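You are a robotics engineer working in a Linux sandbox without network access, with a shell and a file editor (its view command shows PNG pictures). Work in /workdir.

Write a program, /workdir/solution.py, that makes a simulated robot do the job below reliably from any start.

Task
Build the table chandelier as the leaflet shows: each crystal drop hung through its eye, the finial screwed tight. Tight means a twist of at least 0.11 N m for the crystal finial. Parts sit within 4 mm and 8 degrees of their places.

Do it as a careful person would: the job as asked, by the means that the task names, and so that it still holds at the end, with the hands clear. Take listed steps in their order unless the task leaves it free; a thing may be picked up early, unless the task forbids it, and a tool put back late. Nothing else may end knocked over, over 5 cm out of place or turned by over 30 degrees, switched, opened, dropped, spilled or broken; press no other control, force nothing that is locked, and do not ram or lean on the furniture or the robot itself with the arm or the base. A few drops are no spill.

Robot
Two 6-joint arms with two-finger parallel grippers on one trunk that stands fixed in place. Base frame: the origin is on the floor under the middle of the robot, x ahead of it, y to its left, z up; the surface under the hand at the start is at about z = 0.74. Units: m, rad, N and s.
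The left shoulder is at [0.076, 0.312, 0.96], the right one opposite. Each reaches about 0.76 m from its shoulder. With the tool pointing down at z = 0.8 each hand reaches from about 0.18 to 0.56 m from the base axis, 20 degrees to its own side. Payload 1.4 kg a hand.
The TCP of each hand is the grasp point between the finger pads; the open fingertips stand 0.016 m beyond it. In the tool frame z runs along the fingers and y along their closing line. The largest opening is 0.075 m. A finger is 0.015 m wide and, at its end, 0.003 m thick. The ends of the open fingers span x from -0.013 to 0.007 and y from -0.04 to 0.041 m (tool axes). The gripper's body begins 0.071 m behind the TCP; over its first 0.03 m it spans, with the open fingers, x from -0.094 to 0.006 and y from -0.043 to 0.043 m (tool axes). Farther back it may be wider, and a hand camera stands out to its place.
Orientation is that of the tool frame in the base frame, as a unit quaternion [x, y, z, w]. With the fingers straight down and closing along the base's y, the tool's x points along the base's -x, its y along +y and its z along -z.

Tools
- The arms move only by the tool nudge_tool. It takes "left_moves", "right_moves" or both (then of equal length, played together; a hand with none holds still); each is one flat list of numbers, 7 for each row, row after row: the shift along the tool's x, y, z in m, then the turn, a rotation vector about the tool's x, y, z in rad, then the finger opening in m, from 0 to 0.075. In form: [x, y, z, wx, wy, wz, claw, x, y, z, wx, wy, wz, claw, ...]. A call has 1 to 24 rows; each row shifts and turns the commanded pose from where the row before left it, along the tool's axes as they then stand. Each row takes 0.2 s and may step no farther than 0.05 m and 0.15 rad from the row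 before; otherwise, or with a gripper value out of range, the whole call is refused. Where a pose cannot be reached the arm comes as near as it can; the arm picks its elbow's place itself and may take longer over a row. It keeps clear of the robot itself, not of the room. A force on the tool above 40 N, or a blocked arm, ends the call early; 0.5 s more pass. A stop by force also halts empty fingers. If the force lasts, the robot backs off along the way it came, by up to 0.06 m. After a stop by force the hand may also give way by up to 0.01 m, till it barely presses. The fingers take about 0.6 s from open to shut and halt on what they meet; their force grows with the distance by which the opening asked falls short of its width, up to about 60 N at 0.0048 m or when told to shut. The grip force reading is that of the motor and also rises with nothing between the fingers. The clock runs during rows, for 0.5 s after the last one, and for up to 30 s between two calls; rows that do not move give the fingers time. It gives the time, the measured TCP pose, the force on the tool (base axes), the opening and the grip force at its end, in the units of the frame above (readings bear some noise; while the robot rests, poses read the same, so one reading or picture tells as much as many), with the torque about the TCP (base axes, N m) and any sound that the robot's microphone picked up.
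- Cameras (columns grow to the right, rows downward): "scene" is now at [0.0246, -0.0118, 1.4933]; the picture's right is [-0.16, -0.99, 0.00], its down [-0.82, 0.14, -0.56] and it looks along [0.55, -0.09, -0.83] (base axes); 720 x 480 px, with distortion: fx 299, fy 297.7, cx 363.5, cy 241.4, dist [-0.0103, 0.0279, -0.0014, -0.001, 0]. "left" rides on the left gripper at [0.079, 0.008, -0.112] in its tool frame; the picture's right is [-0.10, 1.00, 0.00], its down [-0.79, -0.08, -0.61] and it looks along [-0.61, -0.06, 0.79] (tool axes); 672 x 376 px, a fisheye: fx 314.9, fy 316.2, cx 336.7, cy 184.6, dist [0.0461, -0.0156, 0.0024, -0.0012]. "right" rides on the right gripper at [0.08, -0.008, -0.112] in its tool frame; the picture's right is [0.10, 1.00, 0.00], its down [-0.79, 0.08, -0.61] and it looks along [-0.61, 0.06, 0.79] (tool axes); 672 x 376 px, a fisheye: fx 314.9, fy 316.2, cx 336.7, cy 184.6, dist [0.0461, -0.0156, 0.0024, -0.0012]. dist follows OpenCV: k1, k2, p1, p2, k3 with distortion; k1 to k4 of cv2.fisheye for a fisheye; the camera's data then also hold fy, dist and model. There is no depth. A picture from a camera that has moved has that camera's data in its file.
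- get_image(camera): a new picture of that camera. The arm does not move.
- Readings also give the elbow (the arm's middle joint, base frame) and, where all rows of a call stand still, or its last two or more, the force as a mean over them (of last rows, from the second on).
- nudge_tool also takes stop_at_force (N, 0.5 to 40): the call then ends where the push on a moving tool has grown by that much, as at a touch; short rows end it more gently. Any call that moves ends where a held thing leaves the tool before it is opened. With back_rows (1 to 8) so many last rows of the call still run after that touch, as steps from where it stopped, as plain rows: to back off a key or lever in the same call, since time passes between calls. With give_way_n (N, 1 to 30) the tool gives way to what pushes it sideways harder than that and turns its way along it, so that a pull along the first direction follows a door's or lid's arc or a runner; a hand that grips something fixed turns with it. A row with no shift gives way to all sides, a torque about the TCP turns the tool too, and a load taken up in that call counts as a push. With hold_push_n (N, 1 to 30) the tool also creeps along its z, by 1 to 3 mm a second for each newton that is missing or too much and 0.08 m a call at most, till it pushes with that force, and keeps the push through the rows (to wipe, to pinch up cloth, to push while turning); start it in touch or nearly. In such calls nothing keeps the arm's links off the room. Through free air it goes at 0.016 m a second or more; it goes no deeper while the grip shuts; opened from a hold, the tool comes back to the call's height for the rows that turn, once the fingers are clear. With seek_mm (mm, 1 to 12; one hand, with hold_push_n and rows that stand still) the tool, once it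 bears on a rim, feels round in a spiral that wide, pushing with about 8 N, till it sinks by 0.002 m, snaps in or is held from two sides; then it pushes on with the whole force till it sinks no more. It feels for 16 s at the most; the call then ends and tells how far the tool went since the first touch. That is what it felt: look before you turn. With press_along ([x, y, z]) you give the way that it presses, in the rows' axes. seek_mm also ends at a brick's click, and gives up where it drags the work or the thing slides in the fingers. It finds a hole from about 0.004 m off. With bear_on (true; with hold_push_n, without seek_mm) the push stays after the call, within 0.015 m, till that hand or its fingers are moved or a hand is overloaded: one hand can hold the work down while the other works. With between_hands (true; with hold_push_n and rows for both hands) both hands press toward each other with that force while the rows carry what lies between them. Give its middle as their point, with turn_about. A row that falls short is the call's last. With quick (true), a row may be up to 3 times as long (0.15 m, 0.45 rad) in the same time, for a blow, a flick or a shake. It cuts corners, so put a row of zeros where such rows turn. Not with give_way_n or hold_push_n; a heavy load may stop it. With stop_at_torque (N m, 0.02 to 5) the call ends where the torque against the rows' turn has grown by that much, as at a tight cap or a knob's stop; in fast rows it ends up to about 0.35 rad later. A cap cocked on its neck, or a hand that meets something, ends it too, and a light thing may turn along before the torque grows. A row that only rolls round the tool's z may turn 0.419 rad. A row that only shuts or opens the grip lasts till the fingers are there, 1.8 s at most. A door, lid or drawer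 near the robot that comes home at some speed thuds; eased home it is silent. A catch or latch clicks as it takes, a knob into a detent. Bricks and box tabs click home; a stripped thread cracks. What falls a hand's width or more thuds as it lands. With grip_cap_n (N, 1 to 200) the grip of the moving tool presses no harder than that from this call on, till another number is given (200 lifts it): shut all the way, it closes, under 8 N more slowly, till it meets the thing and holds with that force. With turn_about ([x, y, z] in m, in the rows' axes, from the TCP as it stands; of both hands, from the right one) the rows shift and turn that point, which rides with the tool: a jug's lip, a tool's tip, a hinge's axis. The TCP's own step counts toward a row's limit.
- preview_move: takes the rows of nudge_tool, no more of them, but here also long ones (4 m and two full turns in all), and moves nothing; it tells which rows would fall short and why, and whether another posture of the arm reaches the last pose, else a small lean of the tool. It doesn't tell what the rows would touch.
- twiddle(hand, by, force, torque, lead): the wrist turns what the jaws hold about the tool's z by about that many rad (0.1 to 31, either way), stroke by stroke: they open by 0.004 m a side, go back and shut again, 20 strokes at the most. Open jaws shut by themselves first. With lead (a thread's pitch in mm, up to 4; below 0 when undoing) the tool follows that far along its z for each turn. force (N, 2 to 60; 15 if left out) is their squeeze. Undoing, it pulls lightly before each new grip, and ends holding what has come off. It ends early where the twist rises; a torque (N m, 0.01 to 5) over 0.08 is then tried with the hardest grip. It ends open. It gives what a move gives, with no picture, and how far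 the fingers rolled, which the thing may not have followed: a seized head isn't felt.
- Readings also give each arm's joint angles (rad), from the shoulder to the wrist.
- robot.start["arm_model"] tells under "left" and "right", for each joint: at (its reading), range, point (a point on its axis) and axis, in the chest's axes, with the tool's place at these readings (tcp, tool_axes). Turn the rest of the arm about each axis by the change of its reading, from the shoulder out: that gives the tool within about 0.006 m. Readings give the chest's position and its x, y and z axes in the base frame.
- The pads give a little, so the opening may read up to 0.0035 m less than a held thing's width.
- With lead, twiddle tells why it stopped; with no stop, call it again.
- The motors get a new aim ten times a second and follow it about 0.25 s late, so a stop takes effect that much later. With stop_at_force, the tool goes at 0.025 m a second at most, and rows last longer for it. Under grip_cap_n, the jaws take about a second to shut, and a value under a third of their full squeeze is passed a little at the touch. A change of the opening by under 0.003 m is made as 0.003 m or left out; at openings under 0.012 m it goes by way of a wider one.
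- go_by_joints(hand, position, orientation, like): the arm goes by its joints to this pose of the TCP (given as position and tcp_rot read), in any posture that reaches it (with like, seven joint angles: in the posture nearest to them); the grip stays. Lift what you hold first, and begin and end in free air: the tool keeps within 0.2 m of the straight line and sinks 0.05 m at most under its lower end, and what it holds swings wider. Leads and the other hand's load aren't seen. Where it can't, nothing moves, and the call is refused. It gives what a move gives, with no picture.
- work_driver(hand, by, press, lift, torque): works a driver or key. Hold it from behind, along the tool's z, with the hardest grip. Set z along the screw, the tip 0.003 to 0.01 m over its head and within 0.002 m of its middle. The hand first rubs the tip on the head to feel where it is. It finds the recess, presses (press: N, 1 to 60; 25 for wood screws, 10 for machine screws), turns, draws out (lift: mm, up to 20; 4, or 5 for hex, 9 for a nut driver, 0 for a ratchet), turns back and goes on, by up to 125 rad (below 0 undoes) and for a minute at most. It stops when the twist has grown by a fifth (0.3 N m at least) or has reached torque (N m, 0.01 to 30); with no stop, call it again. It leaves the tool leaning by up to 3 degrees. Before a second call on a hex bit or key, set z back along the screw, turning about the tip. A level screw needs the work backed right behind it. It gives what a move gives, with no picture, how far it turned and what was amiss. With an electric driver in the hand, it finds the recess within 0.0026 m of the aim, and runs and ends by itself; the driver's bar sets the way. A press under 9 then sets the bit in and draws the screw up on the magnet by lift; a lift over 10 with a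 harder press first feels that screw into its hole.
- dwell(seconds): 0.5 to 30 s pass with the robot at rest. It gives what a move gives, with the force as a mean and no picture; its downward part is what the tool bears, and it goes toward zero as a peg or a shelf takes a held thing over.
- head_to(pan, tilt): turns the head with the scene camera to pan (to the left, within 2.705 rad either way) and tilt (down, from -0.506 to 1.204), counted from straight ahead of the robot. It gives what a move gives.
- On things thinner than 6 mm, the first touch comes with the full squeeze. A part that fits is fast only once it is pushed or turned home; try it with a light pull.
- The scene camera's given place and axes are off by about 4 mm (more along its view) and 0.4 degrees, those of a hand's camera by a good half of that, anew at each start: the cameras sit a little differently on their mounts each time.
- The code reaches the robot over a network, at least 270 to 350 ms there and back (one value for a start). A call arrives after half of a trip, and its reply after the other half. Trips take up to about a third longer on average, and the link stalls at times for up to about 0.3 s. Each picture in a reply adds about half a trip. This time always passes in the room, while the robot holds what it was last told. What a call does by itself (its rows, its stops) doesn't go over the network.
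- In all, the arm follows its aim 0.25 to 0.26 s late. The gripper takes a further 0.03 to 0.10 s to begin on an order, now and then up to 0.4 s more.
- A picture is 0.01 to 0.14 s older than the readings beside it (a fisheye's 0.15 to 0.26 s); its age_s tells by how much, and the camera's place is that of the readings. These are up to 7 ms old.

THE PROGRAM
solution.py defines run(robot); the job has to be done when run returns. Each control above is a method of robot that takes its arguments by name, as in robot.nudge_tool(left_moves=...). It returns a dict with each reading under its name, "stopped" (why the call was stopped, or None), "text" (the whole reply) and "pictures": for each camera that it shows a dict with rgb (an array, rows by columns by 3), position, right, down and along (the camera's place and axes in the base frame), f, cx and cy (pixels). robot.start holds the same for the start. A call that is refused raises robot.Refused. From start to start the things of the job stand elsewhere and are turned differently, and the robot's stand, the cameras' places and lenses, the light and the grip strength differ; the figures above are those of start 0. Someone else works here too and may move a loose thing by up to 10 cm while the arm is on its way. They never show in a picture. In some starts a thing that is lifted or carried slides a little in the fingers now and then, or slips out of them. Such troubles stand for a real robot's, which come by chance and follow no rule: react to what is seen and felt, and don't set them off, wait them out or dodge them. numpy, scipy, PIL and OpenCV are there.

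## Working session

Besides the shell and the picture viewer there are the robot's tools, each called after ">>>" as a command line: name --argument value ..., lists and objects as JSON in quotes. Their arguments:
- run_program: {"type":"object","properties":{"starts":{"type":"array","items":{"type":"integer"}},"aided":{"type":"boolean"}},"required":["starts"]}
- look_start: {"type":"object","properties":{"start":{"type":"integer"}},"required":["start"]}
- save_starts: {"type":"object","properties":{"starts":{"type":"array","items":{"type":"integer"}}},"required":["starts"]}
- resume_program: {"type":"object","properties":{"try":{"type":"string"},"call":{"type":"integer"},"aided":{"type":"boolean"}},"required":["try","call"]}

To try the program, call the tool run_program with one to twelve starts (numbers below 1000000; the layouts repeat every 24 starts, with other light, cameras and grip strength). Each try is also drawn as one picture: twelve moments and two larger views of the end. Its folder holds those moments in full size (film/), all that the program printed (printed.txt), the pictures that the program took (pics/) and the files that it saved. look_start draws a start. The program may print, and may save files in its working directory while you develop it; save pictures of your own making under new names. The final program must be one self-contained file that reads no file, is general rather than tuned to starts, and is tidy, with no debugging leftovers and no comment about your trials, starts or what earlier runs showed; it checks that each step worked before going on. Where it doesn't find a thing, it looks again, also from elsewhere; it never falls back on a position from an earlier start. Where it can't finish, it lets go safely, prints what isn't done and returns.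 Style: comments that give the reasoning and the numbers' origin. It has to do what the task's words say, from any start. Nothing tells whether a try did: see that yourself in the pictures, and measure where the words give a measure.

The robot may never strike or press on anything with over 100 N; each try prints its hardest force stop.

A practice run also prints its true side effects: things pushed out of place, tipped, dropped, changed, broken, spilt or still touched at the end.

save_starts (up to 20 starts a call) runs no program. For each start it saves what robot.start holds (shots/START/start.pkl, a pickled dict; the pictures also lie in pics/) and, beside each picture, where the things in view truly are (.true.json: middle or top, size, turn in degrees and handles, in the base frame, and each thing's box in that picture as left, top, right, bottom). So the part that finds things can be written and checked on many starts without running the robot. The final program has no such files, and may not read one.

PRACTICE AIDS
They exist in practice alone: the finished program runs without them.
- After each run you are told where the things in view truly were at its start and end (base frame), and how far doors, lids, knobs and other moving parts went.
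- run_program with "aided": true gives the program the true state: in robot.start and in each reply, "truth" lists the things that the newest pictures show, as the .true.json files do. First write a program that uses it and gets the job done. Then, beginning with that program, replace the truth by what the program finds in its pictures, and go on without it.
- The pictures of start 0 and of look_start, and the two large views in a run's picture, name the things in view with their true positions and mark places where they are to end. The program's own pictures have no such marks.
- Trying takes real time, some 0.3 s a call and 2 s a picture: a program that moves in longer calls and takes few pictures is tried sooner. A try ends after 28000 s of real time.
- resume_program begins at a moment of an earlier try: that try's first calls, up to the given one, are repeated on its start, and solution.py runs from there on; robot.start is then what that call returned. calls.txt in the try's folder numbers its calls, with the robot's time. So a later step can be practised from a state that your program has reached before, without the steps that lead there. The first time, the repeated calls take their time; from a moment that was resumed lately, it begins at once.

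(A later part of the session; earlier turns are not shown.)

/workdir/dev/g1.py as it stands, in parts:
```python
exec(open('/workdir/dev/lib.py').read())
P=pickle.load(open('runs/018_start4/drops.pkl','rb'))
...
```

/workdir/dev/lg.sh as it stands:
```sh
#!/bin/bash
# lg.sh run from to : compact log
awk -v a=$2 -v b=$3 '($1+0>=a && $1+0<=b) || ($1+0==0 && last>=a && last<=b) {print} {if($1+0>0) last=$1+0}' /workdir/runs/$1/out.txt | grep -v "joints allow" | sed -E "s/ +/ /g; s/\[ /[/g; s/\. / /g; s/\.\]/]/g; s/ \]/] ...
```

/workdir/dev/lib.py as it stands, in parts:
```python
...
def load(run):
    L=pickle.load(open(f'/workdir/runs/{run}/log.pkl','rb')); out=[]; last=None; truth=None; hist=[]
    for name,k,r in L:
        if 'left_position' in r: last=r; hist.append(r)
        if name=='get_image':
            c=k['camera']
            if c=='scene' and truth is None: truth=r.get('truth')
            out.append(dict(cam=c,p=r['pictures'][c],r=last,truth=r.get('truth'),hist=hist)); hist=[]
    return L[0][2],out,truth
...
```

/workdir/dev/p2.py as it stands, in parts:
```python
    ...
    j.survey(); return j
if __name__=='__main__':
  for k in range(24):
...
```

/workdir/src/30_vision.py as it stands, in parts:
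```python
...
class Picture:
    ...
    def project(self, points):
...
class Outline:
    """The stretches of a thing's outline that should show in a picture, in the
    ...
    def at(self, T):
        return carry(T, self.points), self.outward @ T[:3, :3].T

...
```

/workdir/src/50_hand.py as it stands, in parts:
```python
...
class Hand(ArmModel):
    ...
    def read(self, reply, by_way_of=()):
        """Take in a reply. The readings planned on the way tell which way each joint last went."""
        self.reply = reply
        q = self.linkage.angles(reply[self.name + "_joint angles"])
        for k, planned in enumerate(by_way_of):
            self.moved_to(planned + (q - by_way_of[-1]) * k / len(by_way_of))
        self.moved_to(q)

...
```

View /workdir/view/a.png

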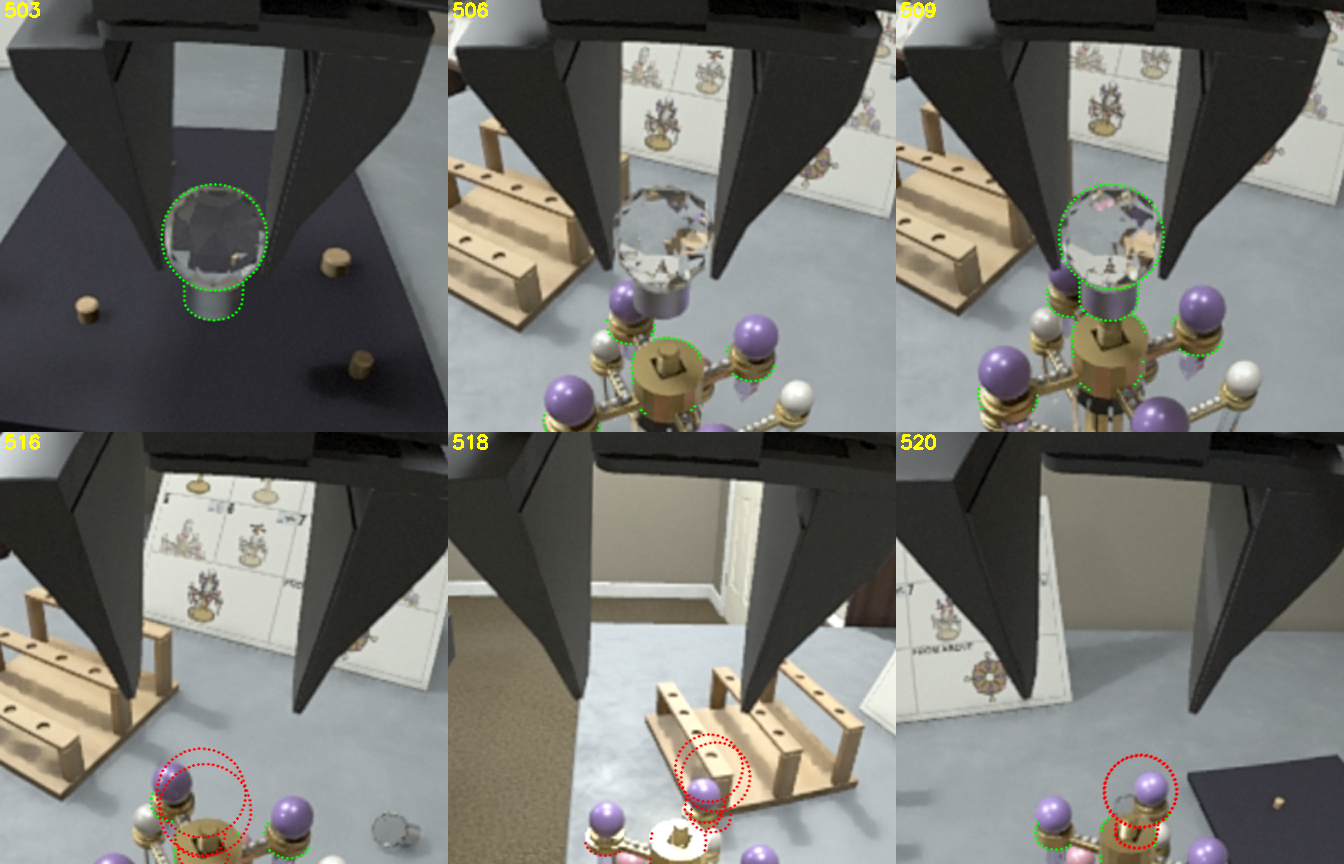

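```bash
cd /workdir && for s in 0 1 8 19 6; do echo "== $s"; n=$(grep "plan finial" runs/026_start$s/out.txt | head -1 | awk '{print $1}'); W=150 dev/lg.sh 026_start$s $n 900 | grep -B4 -A2 "claw r (0.0464" | grep -v "see\|^--" | awk 'NR<=22'; done
```

```text
== 0
 453 1021.6 mv l 14 at [220 530 1000] [45 0] err [-2.4 -1.3 -0.1] [-0.1 -0.2 -0.3] w 0.00 tw -0.04
 453 1021.6 plan finial [24 46] cpu 68
 454 1023.0 claw r (0.0464,) -> 0.0467 0.1
 455 1028.8 mv r 14 at [334 -431 816] [24 46] err [-2.1 -1 -1] [0.1 0.1 -0.2] w 0.00 tw 0.01
 468 1059.5 mv r 4 at [374 -123 777] [-40 -30] err [-1 0.2 0.5] [0.1 0 -0.2] w 0.36 tw -0.02
 469 1061.3 mv r 2 at [373 -123 777] [-41 -30] err [0.9 0.1 0.9] [0.3 -0.2 0] w 0.35 tw -0.00
 470 1063.1 mv r 2 at [374 -123 777] [-41 -30] err [-0.1 0.3 0.2] [0.1 0 0] w 0.35 tw 0.01
 471 1066.1 mv r 8 at [374 -123 769] [-40 -30] err [0.6 0.3 1.6] [0 -0.2 -0.3] w 0.35 tw -0.01
 473 1068.3 claw r (0.0464,) -> 0.0459 0.0
 474 1071.1 mv r 7 at [374 -123 815] [-40 -30] err [-0.2 0 0.5] [0.1 -0.1 0] w 0.00 tw 0.02
 475 1071.1 plan finial [101 35] cpu 73
 476 1075.2 claw r (0.0464,) -> 0.0459 0.0
 477 1082.0 mv r 11 at [352 -136 882] [23 -4] err [-0.4 -0.6 -1.6] [-0.2 -0.1 0.3] w 0.00 tw -0.00
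 478 1087.0 mv r 11 at [374 -123 815] [101 35] err [-1.5 -1.4 -1.5] [-0.6 0.2 -0.2] w 0.00 tw -0.10
 491 1113.5 mv r 2 at [311 -32 966] [47 33] err [0.4 0.4 -1.3] [-0.2 0.2 -0] w 0.40 tw -0.01
 492 1116.7 mv r 9 at [311 -31 958] [46 31] err [-0.5 0 0.8] [0.2 0.2 0.3] w 0.40 tw -0.03
 493 1118.9 mv r 4 at [311 -31 956] [46 31] err [-0.7 0.2 2.7] [0.2 0.2 -0.1] w 0.40 tw -0.10
 495 1121.1 claw r (0.0464,) -> 0.0466 0.0
 496 1123.9 mv r 7 at [311 -31 1004] [46 31] err [0.5 0.4 -0.8] [-0.1 0.2 0] w 0.00 tw -0.00
 498 1126.1 claw r (0.0464,) -> 0.0466 0.0
 499 1129.2 mv r 5 at [313 -30 991] [47 10] err [-0.5 0.3 -2.6] [-0.5 0.2 0.1] w 0.00 tw -0.00
 511 1158.8 mv r 8 at [313 -29 954] [27 10] err [-0.4 0.4 3.1] [0.1 0 0.3] w 0.00 tw 0.04
== 1
 470 1076.2 mv l 15 at [220 530 1000] [45 0] err [0.2 -0.5 0.3] [0 -0.2 -0.4] w 0.00 tw -0.05
 470 1076.2 plan finial [-142 -33] cpu 72
 471 1077.8 claw r (0.0464,) -> 0.0467 0.0
 473 1084.8 mv r 15 at [415 -504 803] [-142 -33] err [-0.3 0.9 -2.2] [0.3 0.3 -0.1] w 0.00 tw 0.01
 490 1121.7 mv r 4 at [428 -300 785] [0 49] err [-0.7 -0.4 -1.9] [-0.3 0.4 -0] w 0.42 tw -0.04
 491 1123.6 mv r 2 at [428 -300 785] [0 49] err [-0.9 -0.3 -2] [-0.3 0.3 0.2] w 0.42 tw 0.05
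 492 1125.4 mv r 2 at [428 -300 785] [0 49] err [-0.1 -0.2 -0.5] [-0.2 0 0.2] w 0.42 tw 0.06
 493 1128.2 mv r 7 at [428 -300 777] [0 49] err [1.3 -0.6 0.7] [-0.3 -0.6 -0.1] w 0.42 tw 0.03
 495 1130.5 claw r (0.0464,) -> 0.0467 0.0
 496 1133.3 mv r 7 at [429 -301 823] [0 49] err [-0.7 0 -0.5] [0.1 0.3 0] w 0.00 tw -0.07
 497 1133.3 plan finial [1 15] cpu 73
 498 1134.9 claw r (0.0464,) -> 0.0467 0.2
 499 1138.2 mv r 6 at [431 -301 826] [1 15] err [-2.3 -1.2 -0.3] [-0.2 0.7 -0] w 0.00 tw 0.01
 515 1169.1 mv r 2 at [364 -58 965] [38 14] err [0.3 -0.4 2.3] [0.1 -0.4 0.1] w 0.40 tw 0.03
 516 1170.9 mv r 2 at [364 -58 965] [37 14] err [-0.3 -0.4 1.8] [0.1 -0.2 0.1] w 0.40 tw -0.00
 517 1174.6 mv r 11 at [364 -59 956] [38 16] err [-0.3 -1.1 1.9] [-0.1 -0.2 -0] w 0.40 tw -0.02
 518 1177.0 mv r 5 at [364 -59 954] [38 16] err [-0.2 -0.4 3.9] [0 -0.3 -0.1] w 0.40 tw 0.06
 520 1179.2 claw r (0.0464,) -> 0.0467 0.0
 521 1182.1 mv r 7 at [364 -60 1003] [38 16] err [-1.3 -1.3 -0.3] [-0.3 0.4 0] w 0.00 tw -0.00
 523 1184.2 claw r (0.0464,) -> 0.0467 0.0
 524 1186.4 mv r 3 at [365 -58 990] [38 10] err [-1.8 -1.4 -0.7] [-0.3 0.3 0.1] w 0.00 tw -0.01
 535 1214.5 mv r 8 at [365 -58 954] [18 10] err [0.1 0.5 3.5] [0 -0.5 0.4] w 0.00 tw 0.04
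== 8
 451 1064.9 mv l 14 at [220 530 1000] [45 -0] err [-0.3 0.2 0.7] [0.1 -0.5 -0.2] w 0.00 tw 0.03
 451 1064.9 plan finial [-10 15] cpu 66
 452 1066.2 claw r (0.0464,) -> 0.0467 0.1
 453 1070.1 mv r 11 at [389 -368 827] [-10 15] err [-2.7 0.9 -0.8] [0 0.1 0.2] w 0.00 tw 0.07
 465 1095.3 mv r 2 at [321 -39 966] [46 12] err [0.2 0.2 -0.2] [0.1 -0.1 0] w 0.40 tw -0.04
 466 1098.4 mv r 8 at [322 -39 958] [46 11] err [0.2 -0.5 1.4] [-0.1 -0.2 -0.1] w 0.40 tw 0.08
 467 1100.7 mv r 4 at [322 -39 956] [46 11] err [-0.2 -0.8 2.8] [-0.2 -0.2 -0.1] w 0.40 tw 0.04
 469 1103.0 claw r (0.0464,) -> 0.0462 0.0
 470 1105.9 mv r 7 at [322 -40 1004] [46 11] err [1.2 0.5 -1.3] [-0.3 0.2 -0] w 0.00 tw 0.01
 472 1108.2 claw r (0.0464,) -> 0.0462 0.1
 473 1110.4 mv r 3 at [322 -39 990] [45 10] err [0.5 0.7 -1] [-0.1 0.1 0] w 0.00 tw 0.05
 484 1139.1 mv r 8 at [321 -39 954] [25 10] err [0.6 1.7 2.5] [0.1 0.1 0.3] w 0.00 tw 0.02
 485 1142.1 mv r 8 at [321 -38 954] [5 10] err [1.3 1.4 3] [0.2 0 0.2] w 0.00 tw 0.00
 486 1145.2 mv r 8 at [321 -38 954] [-15 10] err [1 1.2 2.9] [0.1 0 0.2] w 0.00 tw -0.04
 487 1148.2 mv r 8 at [321 -38 954] [-35 10] err [0.9 0.8 2.7] [-0.1 0 0.3] w 0.00 tw 0.01
 489 1150.6 claw r (0.0464,) -> 0.0467 0.0
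 490 1155.2 mv r 16 at [322 -39 956] [47 10] err [2.2 2.3 -0.3] [0.2 -0.2 -0.2] w 0.00 tw 0.01
 491 1159.9 mv r 15 at [323 -39 956] [125 10] err [1.7 2 2] [0.5 -0.3 0.1] w 0.00 tw -0.02
 499 1180.2 mv r 8 at [321 -39 953] [25 10] err [0.6 1 3.3] [0.1 -0.1 0.3] w 0.00 tw 0.05
 500 1183.2 mv r 8 at [321 -38 953] [5 10] err [0.9 0.7 3.3] [0.1 -0.1 0.1] w 0.00 tw -0.01
 501 1186.3 mv r 8 at [321 -38 953] [-15 10] err [0.9 1 3] [0.1 -0.1 0.2] w 0.00 tw -0.02
 502 1189.4 mv r 8 at [321 -38 953] [-35 10] err [1.3 0.8 2.7] [0 -0.2 0.3] w 0.00 tw 0.05
== 19
 458 1073.6 mv l 14 at [220 530 1000] [45 0] err [1.4 1.2 -0] [0 0 -0] w 0.00 tw -0.05
 458 1073.6 plan finial [-10 20] cpu 69
 459 1075.0 claw r (0.0464,) -> 0.0466 0.1
 460 1079.2 mv r 13 at [451 -384 826] [-10 20] err [-0.7 0.1 -1.3] [0.2 0.1 0.1] w 0.00 tw -0.02
 475 1109.6 mv r 2 at [416 -53 966] [34 20] err [-0.3 0.5 -0] [0.1 0.1 0.1] w 0.40 tw 0.01
 476 1111.5 mv r 2 at [416 -53 966] [34 20] err [-0.2 0.3 -0] [0.1 0.1 0.1] w 0.40 tw -0.01
 477 1114.8 mv r 9 at [415 -54 957] [34 21] err [-0.5 -0.3 1.6] [0 0 -0] w 0.40 tw 0.01
 478 1117.1 mv r 4 at [415 -54 955] [34 21] err [-0.6 0 3.2] [0.1 0 0] w 0.40 tw -0.00
 480 1119.9 claw r (0.0464,) -> 0.0468 0.0
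 481 1122.7 mv r 7 at [415 -54 1003] [34 21] err [-0.7 0.1 -0.3] [-0.1 0.1 -0] w 0.00 tw -0.01
 483 1125.0 claw r (0.0464,) -> 0.0468 0.0
 484 1127.2 mv r 3 at [416 -53 990] [35 15] err [0 1 -0.7] [0 0.1 -0.1] w 0.00 tw 0.00
 492 1147.0 mv r 8 at [416 -53 954] [35 15] err [0.5 -0.3 2.1] [-0.1 -0.4 0.1] w 0.00 tw 0.05
 493 1150.1 mv r 8 at [416 -53 954] [15 15] err [0.7 -0.9 2.4] [-0.1 -0.5 0.1] w 0.00 tw 0.07
 494 1153.2 mv r 8 at [416 -52 954] [-5 15] err [0.4 0.2 2.7] [-0.1 -0.5 0.3] w 0.00 tw 0.06
 495 1156.3 mv r 8 at [416 -52 954] [-25 15] err [1.1 -0.1 2] [-0.1 -0.6 0.1] w 0.00 tw 0.06
 497 1158.7 claw r (0.0464,) -> 0.0462 0.2
 498 1162.9 mv r 12 at [416 -53 957] [37 15] err [-0.1 0.6 0.4] [0 0 0.2] w 0.00 tw 0.02
 499 1166.8 mv r 12 at [418 -54 957] [95 15] err [-0.5 -0.1 -0.6] [-0.3 0 -0] w 0.00 tw -0.02
 506 1183.0 mv r 8 at [416 -53 953] [35 15] err [0 -0.7 2.5] [0 -0.5 0.2] w 0.00 tw 0.04
 507 1186.1 mv r 8 at [416 -53 953] [15 15] err [-0.4 -0.2 2.2] [-0.2 -0.2 0.1] w 0.00 tw 0.04
 508 1189.2 mv r 8 at [416 -52 953] [-5 15] err [-0.2 -0.1 1.9] [-0.1 -0.4 0.4] w 0.00 tw 0.01
== 6
 471 1106.7 mv l 14 at [220 530 1000] [45 0] err [-0.1 0.5 0.1] [0.3 -0.3 -0.2] w 0.00 tw 0.01
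 471 1106.7 plan finial [-100 -7] cpu 66
 472 1108.1 claw r (0.0464,) -> 0.0467 0.1
 473 1112.3 mv r 12 at [441 -432 811] [-100 -7] err [0.2 -0.7 -0.1] [-0.2 0.1 -0.3] w 0.00 tw -0.04
 491 1149.6 WITHDRAW right None 0.0374
 493 1152.0 claw r (0.0514,) -> 0.0513 0.2
 494 1156.9 mv r 17 at [453 -418 822] [-94 -17] err [1.2 0.2 0.8] [-0.1 -0.1 -0.1] w 0.00 tw 0.00
 494 1156.9 plan finial [-93 -16] cpu 68
 495 1158.3 claw r (0.0464,) -> 0.0464 0.0
 496 1160.5 mv r 3 at [454 -418 806] [-93 -16] err [-0.4 -0.4 -1] [-0.1 -0.2 -0.1] w 0.00 tw -0.01
 508 1183.1 WITHDRAW right None 0.0261
 510 1185.6 claw r (0.040100000000000004,) -> 0.04 0.0
 511 1189.7 mv r 13 at [462 -411 821] [-93 -17] err [-0.1 0.8 -4.9] [0.1 0.3 0] w 0.00 tw -0.00
 511 1189.7 plan finial [-93 -16] cpu 68
 512 1191.0 claw r (0.0464,) -> 0.0461 0.0
 513 1193.2 mv r 3 at [460 -411 806] [-93 -16] err [-2.1 1.3 -7.4] [-0.1 0.6 0.3] w 0.00 tw -0.01
 523 1210.1 WITHDRAW right None 0.0394
 525 1212.5 claw r (0.053399999999999996,) -> 0.0534 0.1
 526 1217.4 mv r 17 at [463 -411 821] [-93 -17] err [0.6 0.9 -2.2] [0 -0.1 0.1] w 0.00 tw -0.00
 526 1217.4 plan finial [-93 -16] cpu 69
 527 1219.2 claw r (0.0464,) -> 0.0455 0.1
 528 1221.4 mv r 3 at [462 -411 806] [-93 -16] err [-1 -0.3 -4.1] [-0.1 0.2 0] w 0.00 tw 0.03
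```

```bash
cd /workdir && grep STUDY -A1 runs/026_start6/out.txt | cut -c1-200; W=170 dev/lg.sh 026_start6 471 560 | head -70; python dev/v.py 026_start6 474 477 484 498 501 515 s=1.6 c=3 b=200,60,480,330
```

```text
  26   71.9 STUDY finial [ 443.4 -417.9  758. ] True [ 441.7 -431.7  758.6] tilt 57 dir -101 share 0.52
  26   71.9    truth []
--
 554 1273.6 STUDY finial [ 460.3 -394.3  758. ] True [ 471.5 -394.   753.6] tilt 80 dir -2 share 0.69
 554 1273.6    truth []
--
 584 1341.1 STUDY finial [ 440.  -404.4  758. ] True [ 448.9 -426.8  752.5] tilt 57 dir -100 share 0.49
 584 1341.1    truth []
 471 1106.7 mv l 14 at [220 530 1000] [45 0] err [-0.1 0.5 0.1] [0.3 -0.3 -0.2] w 0.00 tw 0.01
 471 1106.7 plan finial [-100 -7] cpu 66
 472 1108.1 claw r (0.0464,) -> 0.0467 0.1
 473 1112.3 mv r 12 at [441 -432 811] [-100 -7] err [0.2 -0.7 -0.1] [-0.2 0.1 -0.3] w 0.00 tw -0.04
 474 1112.3 see 474_right finial 0.23 17/74 sd [3.3 2.6 1.7] d [-5.2 2.1 -0.5] [-0.6 2.8 2.9]
 474 1112.3 see 474_right finial 0.25 19/76 sd [4.5 4 1.8] d [3.1 11.9 -1.6] [0.5 2.6 8]
 476 1120.5 mv r 15 at [396 -446 837] [26 30] err [-0.3 0.8 -0] [-0.2 -0.1 0.3] w 0.00 tw 0.01
 477 1120.5 see 477_right finial 0.42 24/57 sd [4.5 4 1.8] d [-5.3 -1.9 -1.2] [-0.2 -3.8 -10.6]
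 477 1120.5 see 477_right finial 0.46 26/57 sd [5.4 5 1.8] d [10.7 12.7 2.2] [8.6 0.5 6.6]
 479 1128.6 mv r 15 at [448 -423 812] [-94 -15] err [-0.6 0.1 0.1] [0.2 0.3 -0.4] w 0.00 tw -0.04
 480 1128.6 see 480_right finial 0.55 41/74 sd [2.2 1.5 1.6] d [8.3 6.4 -5.2] [0.7 -0.3 1.5]
 481 1131.3 mv r 3 at [454 -419 807] [-93 -16] err [-0.9 0.8 0.3] [0 0.3 -0.1] w 0.00 tw -0.02
 482 1134.2 mv r 7 at [454 -419 762] [-93 -16] err [-1.9 4.9 9.9] [1.8 0 -0.1] w 0.00 tw -0.03
 483 1134.2 see 483_right finial 0.57 51/89 sd [0.7 0.7 1.1] d [-0.5 3 -2.2] [0 0.3 -0.5]
 484 1136.9 mv r 3 at [454 -418 761] [-93 -16] err [-1.3 1 -1.8] [0.3 0.5 0.2] w 0.00 tw 0.03
 485 1138.8 mv r 2 at [454 -418 761] [-94 -17] err [-0.3 -0.2 -0.4] [-0.2 0.1 0.1] w 0.00 tw 0.03
 486 1140.7 mv r 2 at [454 -418 761] [-94 -17] err [-0.4 -0.7 -0.2] [-0.1 0 0.1] w 0.00 tw -0.03
 487 1142.6 mv r 2 at [454 -418 761] [-94 -17] err [-0.4 -0.6 -0.4] [-0.2 0.1 0] w 0.00 tw -0.04
 488 1144.5 mv r 2 at [454 -418 761] [-94 -17] err [-0.4 -0.6 -0.4] [-0.2 0.1 0] w 0.00 tw 0.04
 489 1146.4 mv r 2 at [454 -418 761] [-94 -17] err [-0.4 -0.6 -0.4] [-0.2 0.1 0] w 0.00 tw -0.04
 490 1148.5 claw r (0, 25) -> 0.0374 22.4
Trouble with the finial: the fingers missed the finial
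 490 1148.5 WITHDRAW left None 0.0293
 491 1149.6 WITHDRAW right None 0.0374
 493 1152.0 claw r (0.0514,) -> 0.0513 0.2
 494 1156.9 mv r 17 at [453 -418 822] [-94 -17] err [1.2 0.2 0.8] [-0.1 -0.1 -0.1] w 0.00 tw 0.00
 494 1156.9 plan finial [-93 -16] cpu 68
 495 1158.3 claw r (0.0464,) -> 0.0464 0.0
 496 1160.5 mv r 3 at [454 -418 806] [-93 -16] err [-0.4 -0.4 -1] [-0.1 -0.2 -0.1] w 0.00 tw -0.01
 497 1160.5 see 497_right finial 0.26 20/76 sd [0.8 0.8 1] d [-0.1 -1.1 -0.1] [0 0.2 -0.1]
 497 1160.5 see 497_right finial 0.64 48/75 sd [3.1 3.1 1.1] d [5.8 6.8 -0.2] [0.1 -0.4 1.6]
 498 1163.4 mv r 3 at [459 -412 806] [-92 -16] err [0 0 -0.3] [-0.1 0.1 -0.1] w 0.00 tw 0.02
 499 1166.3 mv r 7 at [459 -412 761] [-92 -16] err [1.6 0.8 13.6] [1 -0.9 -0.5] w 0.00 tw 0.01
 500 1166.3 see 500_right finial 0.61 55/90 sd [0.7 0.8 1] d [0.5 1.1 -0.3] [0.1 0.5 -0.8]
 501 1169.1 mv r 3 at [460 -411 761] [-93 -16] err [1.1 -1.5 12.6] [0.2 -0.5 -0.3] w 0.00 tw 0.02
 502 1171.2 mv r 3 at [460 -411 761] [-93 -16] err [1 -1.5 12.6] [0.2 -0.5 -0.2] w 0.00 tw -0.02
 503 1173.3 mv r 3 at [460 -411 761] [-93 -16] err [0.9 -1.3 12.2] [0.2 -0.4 -0.3] w 0.00 tw 0.03
 504 1175.4 mv r 3 at [460 -411 761] [-93 -16] err [0.9 -1.3 12.1] [0.2 -0.4 -0.3] w 0.00 tw -0.03
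 505 1177.5 mv r 3 at [460 -411 761] [-93 -16] err [0.9 -1.2 12.1] [0.2 -0.4 -0.3] w 0.00 tw -0.01
 506 1179.6 mv r 3 at [460 -411 761] [-93 -16] err [1.2 -1.2 12.3] [0.2 -0.5 -0.3] w 0.00 tw -0.01
 507 1182.0 claw r (0, 25) -> 0.0261 21.7
Trouble with the finial: the fingers missed the finial
 507 1182.0 WITHDRAW left None 0.0293
 508 1183.1 WITHDRAW right None 0.0261
 510 1185.6 claw r (0.040100000000000004,) -> 0.04 0.0
 511 1189.7 mv r 13 at [462 -411 821] [-93 -17] err [-0.1 0.8 -4.9] [0.1 0.3 0] w 0.00 tw -0.00
 511 1189.7 plan finial [-93 -16] cpu 68
 512 1191.0 claw r (0.0464,) -> 0.0461 0.0
 513 1193.2 mv r 3 at [460 -411 806] [-93 -16] err [-2.1 1.3 -7.4] [-0.1 0.6 0.3] w 0.00 tw -0.01
 514 1193.2 see 514_right finial 0.63 50/79 sd [0.8 0.9 1] d [3.4 0.6 0.9] [-0.1 -0.4 0.3]
 515 1196.0 mv r 3 at [461 -411 806] [-93 -16] err [-0.4 1.1 -4.1] [-0.2 0.4 0.1] w 0.00 tw -0.03
 516 1197.9 mv r 2 at [461 -411 806] [-92 -15] err [0.4 -1.3 -3.1] [-0.3 0.2 0] w 0.00 tw -0.01
 517 1199.8 mv r 2 at [461 -411 806] [-93 -17] err [1.5 0.2 -0.6] [-0.4 -0.2 0] w 0.00 tw 0.03
 518 1202.7 mv r 7 at [461 -411 761] [-93 -16] err [-1.5 2.1 -3] [0.3 0.6 -0] w 0.00 tw 0.02
 519 1202.7 see 519_right finial 0.51 48/102 sd [0.7 0.7 1] d [2.9 -0.3 1.2] [-0.2 -0.4 -0.1]
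 520 1205.2 mv r 2 at [462 -411 761] [-93 -16] err [-0.6 0.2 -3.3] [-0.2 0.1 0.1] w 0.00 tw -0.02
 521 1207.1 mv r 2 at [462 -412 761] [-93 -18] err [0.6 0.4 -0.8] [-0.3 0 0.1] w 0.00 tw -0.01
 522 1209.0 claw r (0, 25) -> 0.0394 22.9
Trouble with the finial: the fingers missed the finial
 522 1209.0 WITHDRAW left None 0.0293
 523 1210.1 WITHDRAW right None 0.0394
 525 1212.5 claw r (0.053399999999999996,) -> 0.0534 0.1
 526 1217.4 mv r 17 at [463 -411 821] [-93 -17] err [0.6 0.9 -2.2] [0 -0.1 0.1] w 0.00 tw -0.00
 526 1217.4 plan finial [-93 -16] cpu 69
 527 1219.2 claw r (0.0464,) -> 0.0455 0.1
 528 1221.4 mv r 3 at [462 -411 806] [-93 -16] err [-1 -0.3 -4.1] [-0.1 0.2 0] w 0.00 tw 0.03
 529 1221.4 see 529_right finial 0.31 24/77 sd [0.7 0.8 0.9] d [0.6 -1.9 0.6] [-0.2 -0.2 -0.1]
 529 1221.4 see 529_right finial 0.55 42/76 sd [3.1 3.1 1] d [7.1 -0.4 -0] [0 0 -0.4]
 530 1224.2 mv r 3 at [469 -412 806] [-93 -16] err [0.8 -0.6 -2.7] [-0.3 0.1 0.1] w 0.00 tw 0.01
 531 1226.0 mv r 2 at [469 -412 806] [-93 -16] err [-0.4 1.2 -2.2] [0 0.1 0.1] w 0.00 tw 0.00
no 484
no 498
no 501
no 515
```

View /workdir/view/a.png

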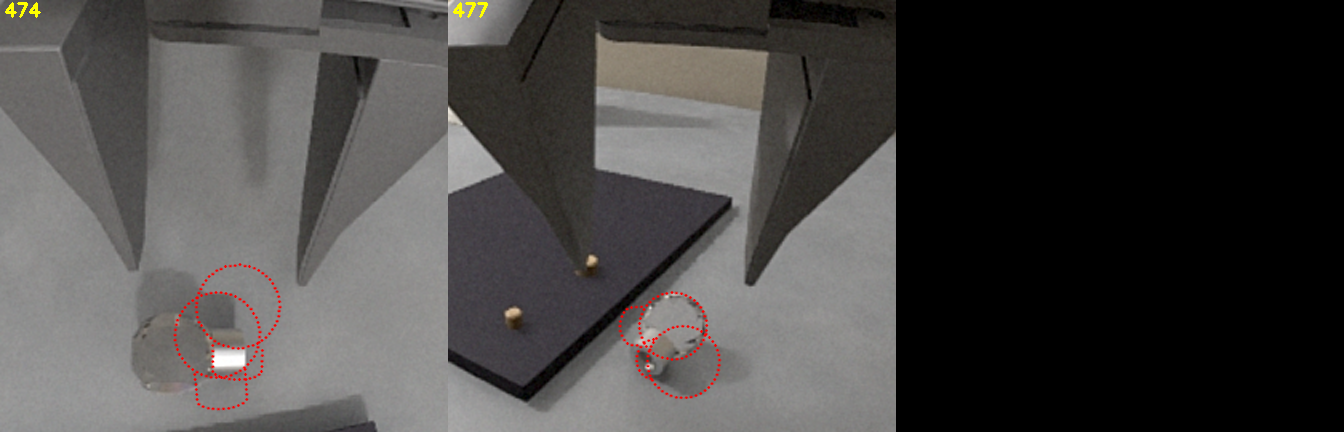

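```bash
cd /workdir && cat dev/lib.py | head -60; cat > dev/s1.py <<'EOF'
import sys; sys.path.insert(0,'/workdir/dev')
exec(open('/workdir/dev/lib.py').read())
def study_load(f):
    class U(pickle.Unpickler):
        def find_class(s,m,n): return globals()[n] if n in globals() and isinstance(globals()[n],type) and not m.startswith(('numpy','scipy')) else super().find_class(m,n)
    ds,parts,place,r=U(open(f,'rb')).load(); pics=[]
    for d in ds:
        p=Picture(dict(rgb=d['rgb'],f=d['focal'][0],fy=d['focal'][1],cx=d['centre'][0],cy=d['centre'][1],dist=d['dist'],model='fisheye'),d['camera']); p.clear=d['clear']; pics.append(p)
    return pics,parts,place,r
def crop(p,parts,T,R=50,S=3,txt='',over=True):
    c=p.project(T[:3,3]); M=np.array([[-S,0,S*(c[0]+R)],[0,-S,S*(c[1]+R)]],float)
    im=cv2.warpAffine((255*(p.rgb[...,::-1]/255)**0.8).astype(np.uint8),M,(2*R*S,2*R*S),flags=cv2.INTER_CUBIC)
    if over:
        o=Outline(p,parts,T)
        for u,v in p.project(o.at(T)[0])@M[:,:2].T+M[:,2]: cv2.circle(im,(int(u*8),int(v*8)),7,(0,255,0),-1,cv2.LINE_AA,3)
    cv2.putText(im,txt,(3,14),0,0.45,(0,255,255),1); return im
def show(rows): cv2.imwrite('/workdir/view/a.png',np.vstack([np.hstack(r) for r in rows]))
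if __name__=='__main__':
    rows=[]
    for f in sys.argv[1:]:
        pics,parts,place,(sh,T)=study_load('/workdir/runs/'+f)
        rows.append([crop(p,parts,T,45,2,'%s %.2f'%(f[4:11],sh),o) for o in (True,False) for p in pics])
    show(rows)
EOF
python dev/s1.py 026_start6/study_26.pkl 026_start6/study_554.pkl 026_start6/study_584.pkl 026_start4/study_583.pkl 026_start4/study_557.pkl
```

```text
import glob,pickle,sys,time,json,os
if os.path.exists('/workdir/view/a.png'): os.remove('/workdir/view/a.png')
for f in sorted(glob.glob('/workdir/src/[0-9]*.py')): exec(compile(open(f).read(),f,'exec'))
np.set_printoptions(linewidth=200,suppress=True,precision=2)
def load(run):
    L=pickle.load(open(f'/workdir/runs/{run}/log.pkl','rb')); out=[]; last=None; truth=None; hist=[]
    for name,k,r in L:
        if 'left_position' in r: last=r; hist.append(r)
        if name=='get_image':
            c=k['camera']
            if c=='scene' and truth is None: truth=r.get('truth')
            out.append(dict(cam=c,p=r['pictures'][c],r=last,truth=r.get('truth'),hist=hist)); hist=[]
    return L[0][2],out,truth
def draw(pic,items,box=None,scale=3,label='',gamma=0.7):
    """items: (outline, pose, colour)"""
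    im=(255*(pic.rgb/255)**gamma).astype(np.uint8)[...,::-1]
    pts=[pic.project(o.at(T)[0]) if hasattr(o,'at') else pic.project(carry(T,o)) for o,T,c in items]
    H,W=im.shape[:2]
    if box is None:
        a=np.vstack(pts); a=a[(a[:,0]>0)&(a[:,0]<W)&(a[:,1]>0)&(a[:,1]<H)]
        box=(0,0,W,H) if not len(a) else (max(0,int(a[:,0].min())-15),max(0,int(a[:,1].min())-15),min(W,int(a[:,0].max())+15),min(H,int(a[:,1].max())+15))
    x0,y0,x1,y1=box
    if scale>20: scale=scale/max(x1-x0,y1-y0)
    im=cv2.resize(np.ascontiguousarray(im[y0:y1,x0:x1]),None,fx=scale,fy=scale,interpolation=cv2.INTER_CUBIC)
    for p,(o,T,c) in zip(pts,items):
        ok=pic.look_up(pic.clear,p)
        for (u,v),k in zip((p-[x0,y0]+0.5)*scale-0.5,ok):
            cv2.circle(im,(int(u*8),int(v*8)),8,c if k else (128,128,128),-1,cv2.LINE_AA,3)
    if pic.fisheye: im=im[::-1,::-1].copy()
    cv2.putText(im,label,(4,16),0,0.5,(0,255,255),1)
    return im
def sheet(ims,cols,out='/workdir/view/a.png'):
    H=max(i.shape[0] for i in ims);W=max(i.shape[1] for i in ims)
    ims=[cv2.copyMakeBorder(i,0,H-i.shape[0],0,W-i.shape[1],0) for i in ims]
    while len(ims)%cols: ims.append(np.zeros_like(ims[0]))
    cv2.imwrite(out,np.vstack([np.hstack(ims[i:i+cols]) for i in range(0,len(ims),cols)]))
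COL=[(200,0,0),(0,140,255),(0,160,0),(0,0,220),(180,0,180),(0,180,180),(90,90,90),(0,0,0)]
class Plot:
    def __init__(s,xr,yr,title='',size=(320,260),gx=10,gy=10):
        s.im=np.full((size[1],size[0],3),255,np.uint8); s.xr,s.yr,s.size=xr,yr,size
        for x in np.arange(np.ceil(xr[0]/gx)*gx,xr[1],gx): cv2.line(s.im,s.p(x,yr[0]),s.p(x,yr[1]),(120,)*3 if abs(x)<1e-9 else (225,)*3)
        for y in np.arange(np.ceil(yr[0]/gy)*gy,yr[1],gy): cv2.line(s.im,s.p(xr[0],y),s.p(xr[1],y),(120,)*3 if abs(y)<1e-9 else (225,)*3)
        cv2.rectangle(s.im,(0,0),(size[0]-1,size[1]-1),(0,0,0)); cv2.putText(s.im,title,(4,14),0,0.45,(0,0,0),1)
    def p(s,x,y): return (int(np.clip((x-s.xr[0])/(s.xr[1]-s.xr[0]),0.005,0.995)*s.size[0]),int(np.clip((s.yr[1]-y)/(s.yr[1]-s.yr[0]),0.005,0.995)*s.size[1]))
    def dot(s,x,y,c=0,r=2): cv2.circle(s.im,s.p(x,y),r,COL[c%8],-1,cv2.LINE_AA)
    def line(s,xs,ys,c=0):
        for k in range(len(xs)-1): cv2.line(s.im,s.p(xs[k],ys[k]),s.p(xs[k+1],ys[k+1]),COL[c%8],1,cv2.LINE_AA)
class _U(pickle.Unpickler):
    def find_class(s,m,n): return globals()[n] if n in globals() and isinstance(globals()[n],type) and not m.startswith(('numpy','scipy')) else super().find_class(m,n)
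def ck(run,tag): return _U(open(f'/workdir/runs/{run}/ck_{tag}.pkl','rb')).load()[0]
```

View /workdir/view/a.png

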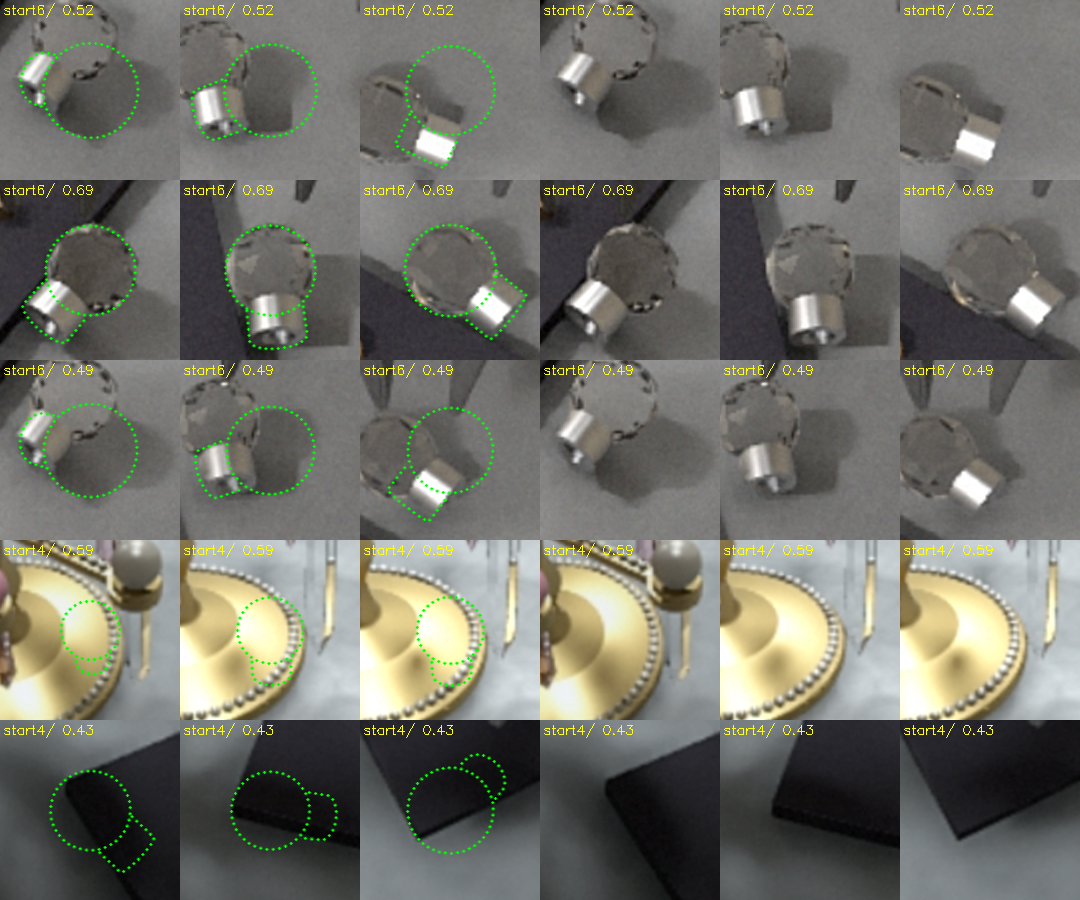

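```bash
cd /workdir && ls runs/026*/study_*.pkl | tr '\n' ' '; grep -h STUDY runs/026_start{0,1,8,19,4}/out.txt | cut -c1-150 | head -6; python dev/s1.py $(cd runs; ls 026_start{0,1,8,19}/study_*.pkl 026_start4/study_26.pkl)
```

```text
runs/026_start0/study_26.pkl runs/026_start1/study_26.pkl runs/026_start19/study_26.pkl runs/026_start4/study_26.pkl runs/026_start4/study_557.pkl runs/026_start4/study_563.pkl runs/026_start4/study_569.pkl runs/026_start4/study_576.pkl runs/026_start4/study_583.pkl runs/026_start6/study_26.pkl runs/026_start6/study_554.pkl runs/026_start6/study_584.pkl runs/026_start8/study_26.pkl   26   67.3 STUDY finial [ 339.1 -432.5  758. ] True [ 338.1 -428.5  766.3] tilt 76 dir -156 share 0.73
  26   67.6 STUDY finial [ 410.9 -492.   758. ] True [ 418.2 -501.4  751.9] tilt 83 dir -142 share 0.67
  26   67.5 STUDY finial [ 398.6 -377.5  758. ] True [ 390.4 -368.7  774.8] tilt 0 dir 0 share 0.78
  26   69.1 STUDY finial [ 459.6 -387.5  758. ] True [ 453.8 -384.   774.8] tilt 0 dir 0 share 0.92
  26   71.0 STUDY finial [ 442.1 -425.2  758. ] True [ 449.2 -430.7  751.2] tilt 86 dir 91 share 0.68
 557 1312.3 STUDY finial [ 431.3 -183.   758. ] False [417.3 -51.1 949.8] tilt 0 dir 169 share 0.43
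```

View /workdir/view/a.png

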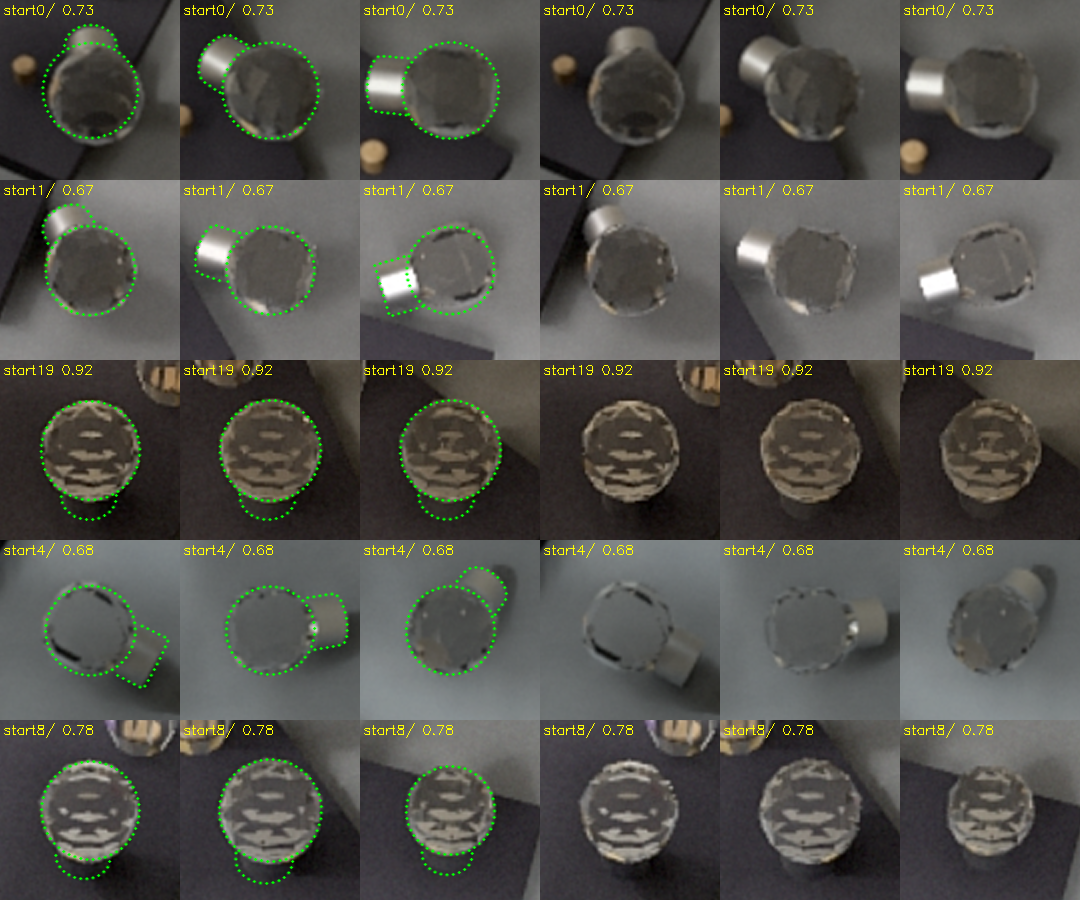

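```bash
cd /workdir && grep -l "finial.pkl" dev/*.py; python - <<'EOF'
import pickle
d=pickle.load(open('/workdir/runs/015_start20/finial.pkl','rb'))
def desc(x,dep=0):
    if isinstance(x,dict): return {k:desc(v,dep+1) for k,v in x.items()}
    if isinstance(x,(list,tuple)): return [len(x),desc(x[0],dep+1)] if len(x)>4 else [desc(v,dep+1) for v in x]
    return getattr(x,'shape',x if not isinstance(x,str) else x[:10])
print(str(desc(d))[:900])
EOF
```

```text
dev/f2.py
dev/f3.py
[(4, 4), (4, 4), (4, 4), [6, [{'position': (3,), 'right': (3,), 'down': (3,), 'along': (3,), 'f': 314.9, 'cx': 336.7, 'cy': 184.6, 'fy': 316.2, 'dist': (4,), 'model': 'fisheye', 'age_s': 0.239, 'rgb': (376, 672, 3)}, (4, 4), (4, 4)]]]
```

```bash
cd /workdir && cat > dev/s2.py <<'EOF'
import sys; sys.path.insert(0,'/workdir/dev')
src=open('/workdir/dev/s1.py').read().split("if __name__")[0]; exec(src)
def glitter(p):
    g=np.log(p.rgb.mean(2)+25)
    d=np.abs(cv2.GaussianBlur(g,(0,0),0.7)-cv2.GaussianBlur(g,(0,0),1.5))
    d=cv2.GaussianBlur(d,(0,0),1.2)
    n=np.median(d)
    return d/(d+3*n),n
rows=[]
for f in ['026_start6/study_26.pkl','026_start6/study_584.pkl','026_start4/study_26.pkl','026_start0/study_26.pkl','026_start1/study_26.pkl','026_start4/study_557.pkl']:
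    pics,parts,place,(sh,T)=study_load('/workdir/runs/'+f); row=[]
    for p in pics:
        row.append(crop(p,parts,T,60,1.5.__round__()-0 if False else 2,'',False)[30:210,30:210] if False else crop(p,parts,T,45,2,f[4:11],False))
    for p in pics:
        g,n=glitter(p); p.rgb=np.dstack([g*255]*3); row.append(crop(p,parts,T,45,2,'%.4f'%n,False))
    rows.append(row)
show(rows)
EOF
python dev/s2.py
```

```text
(no output)
```

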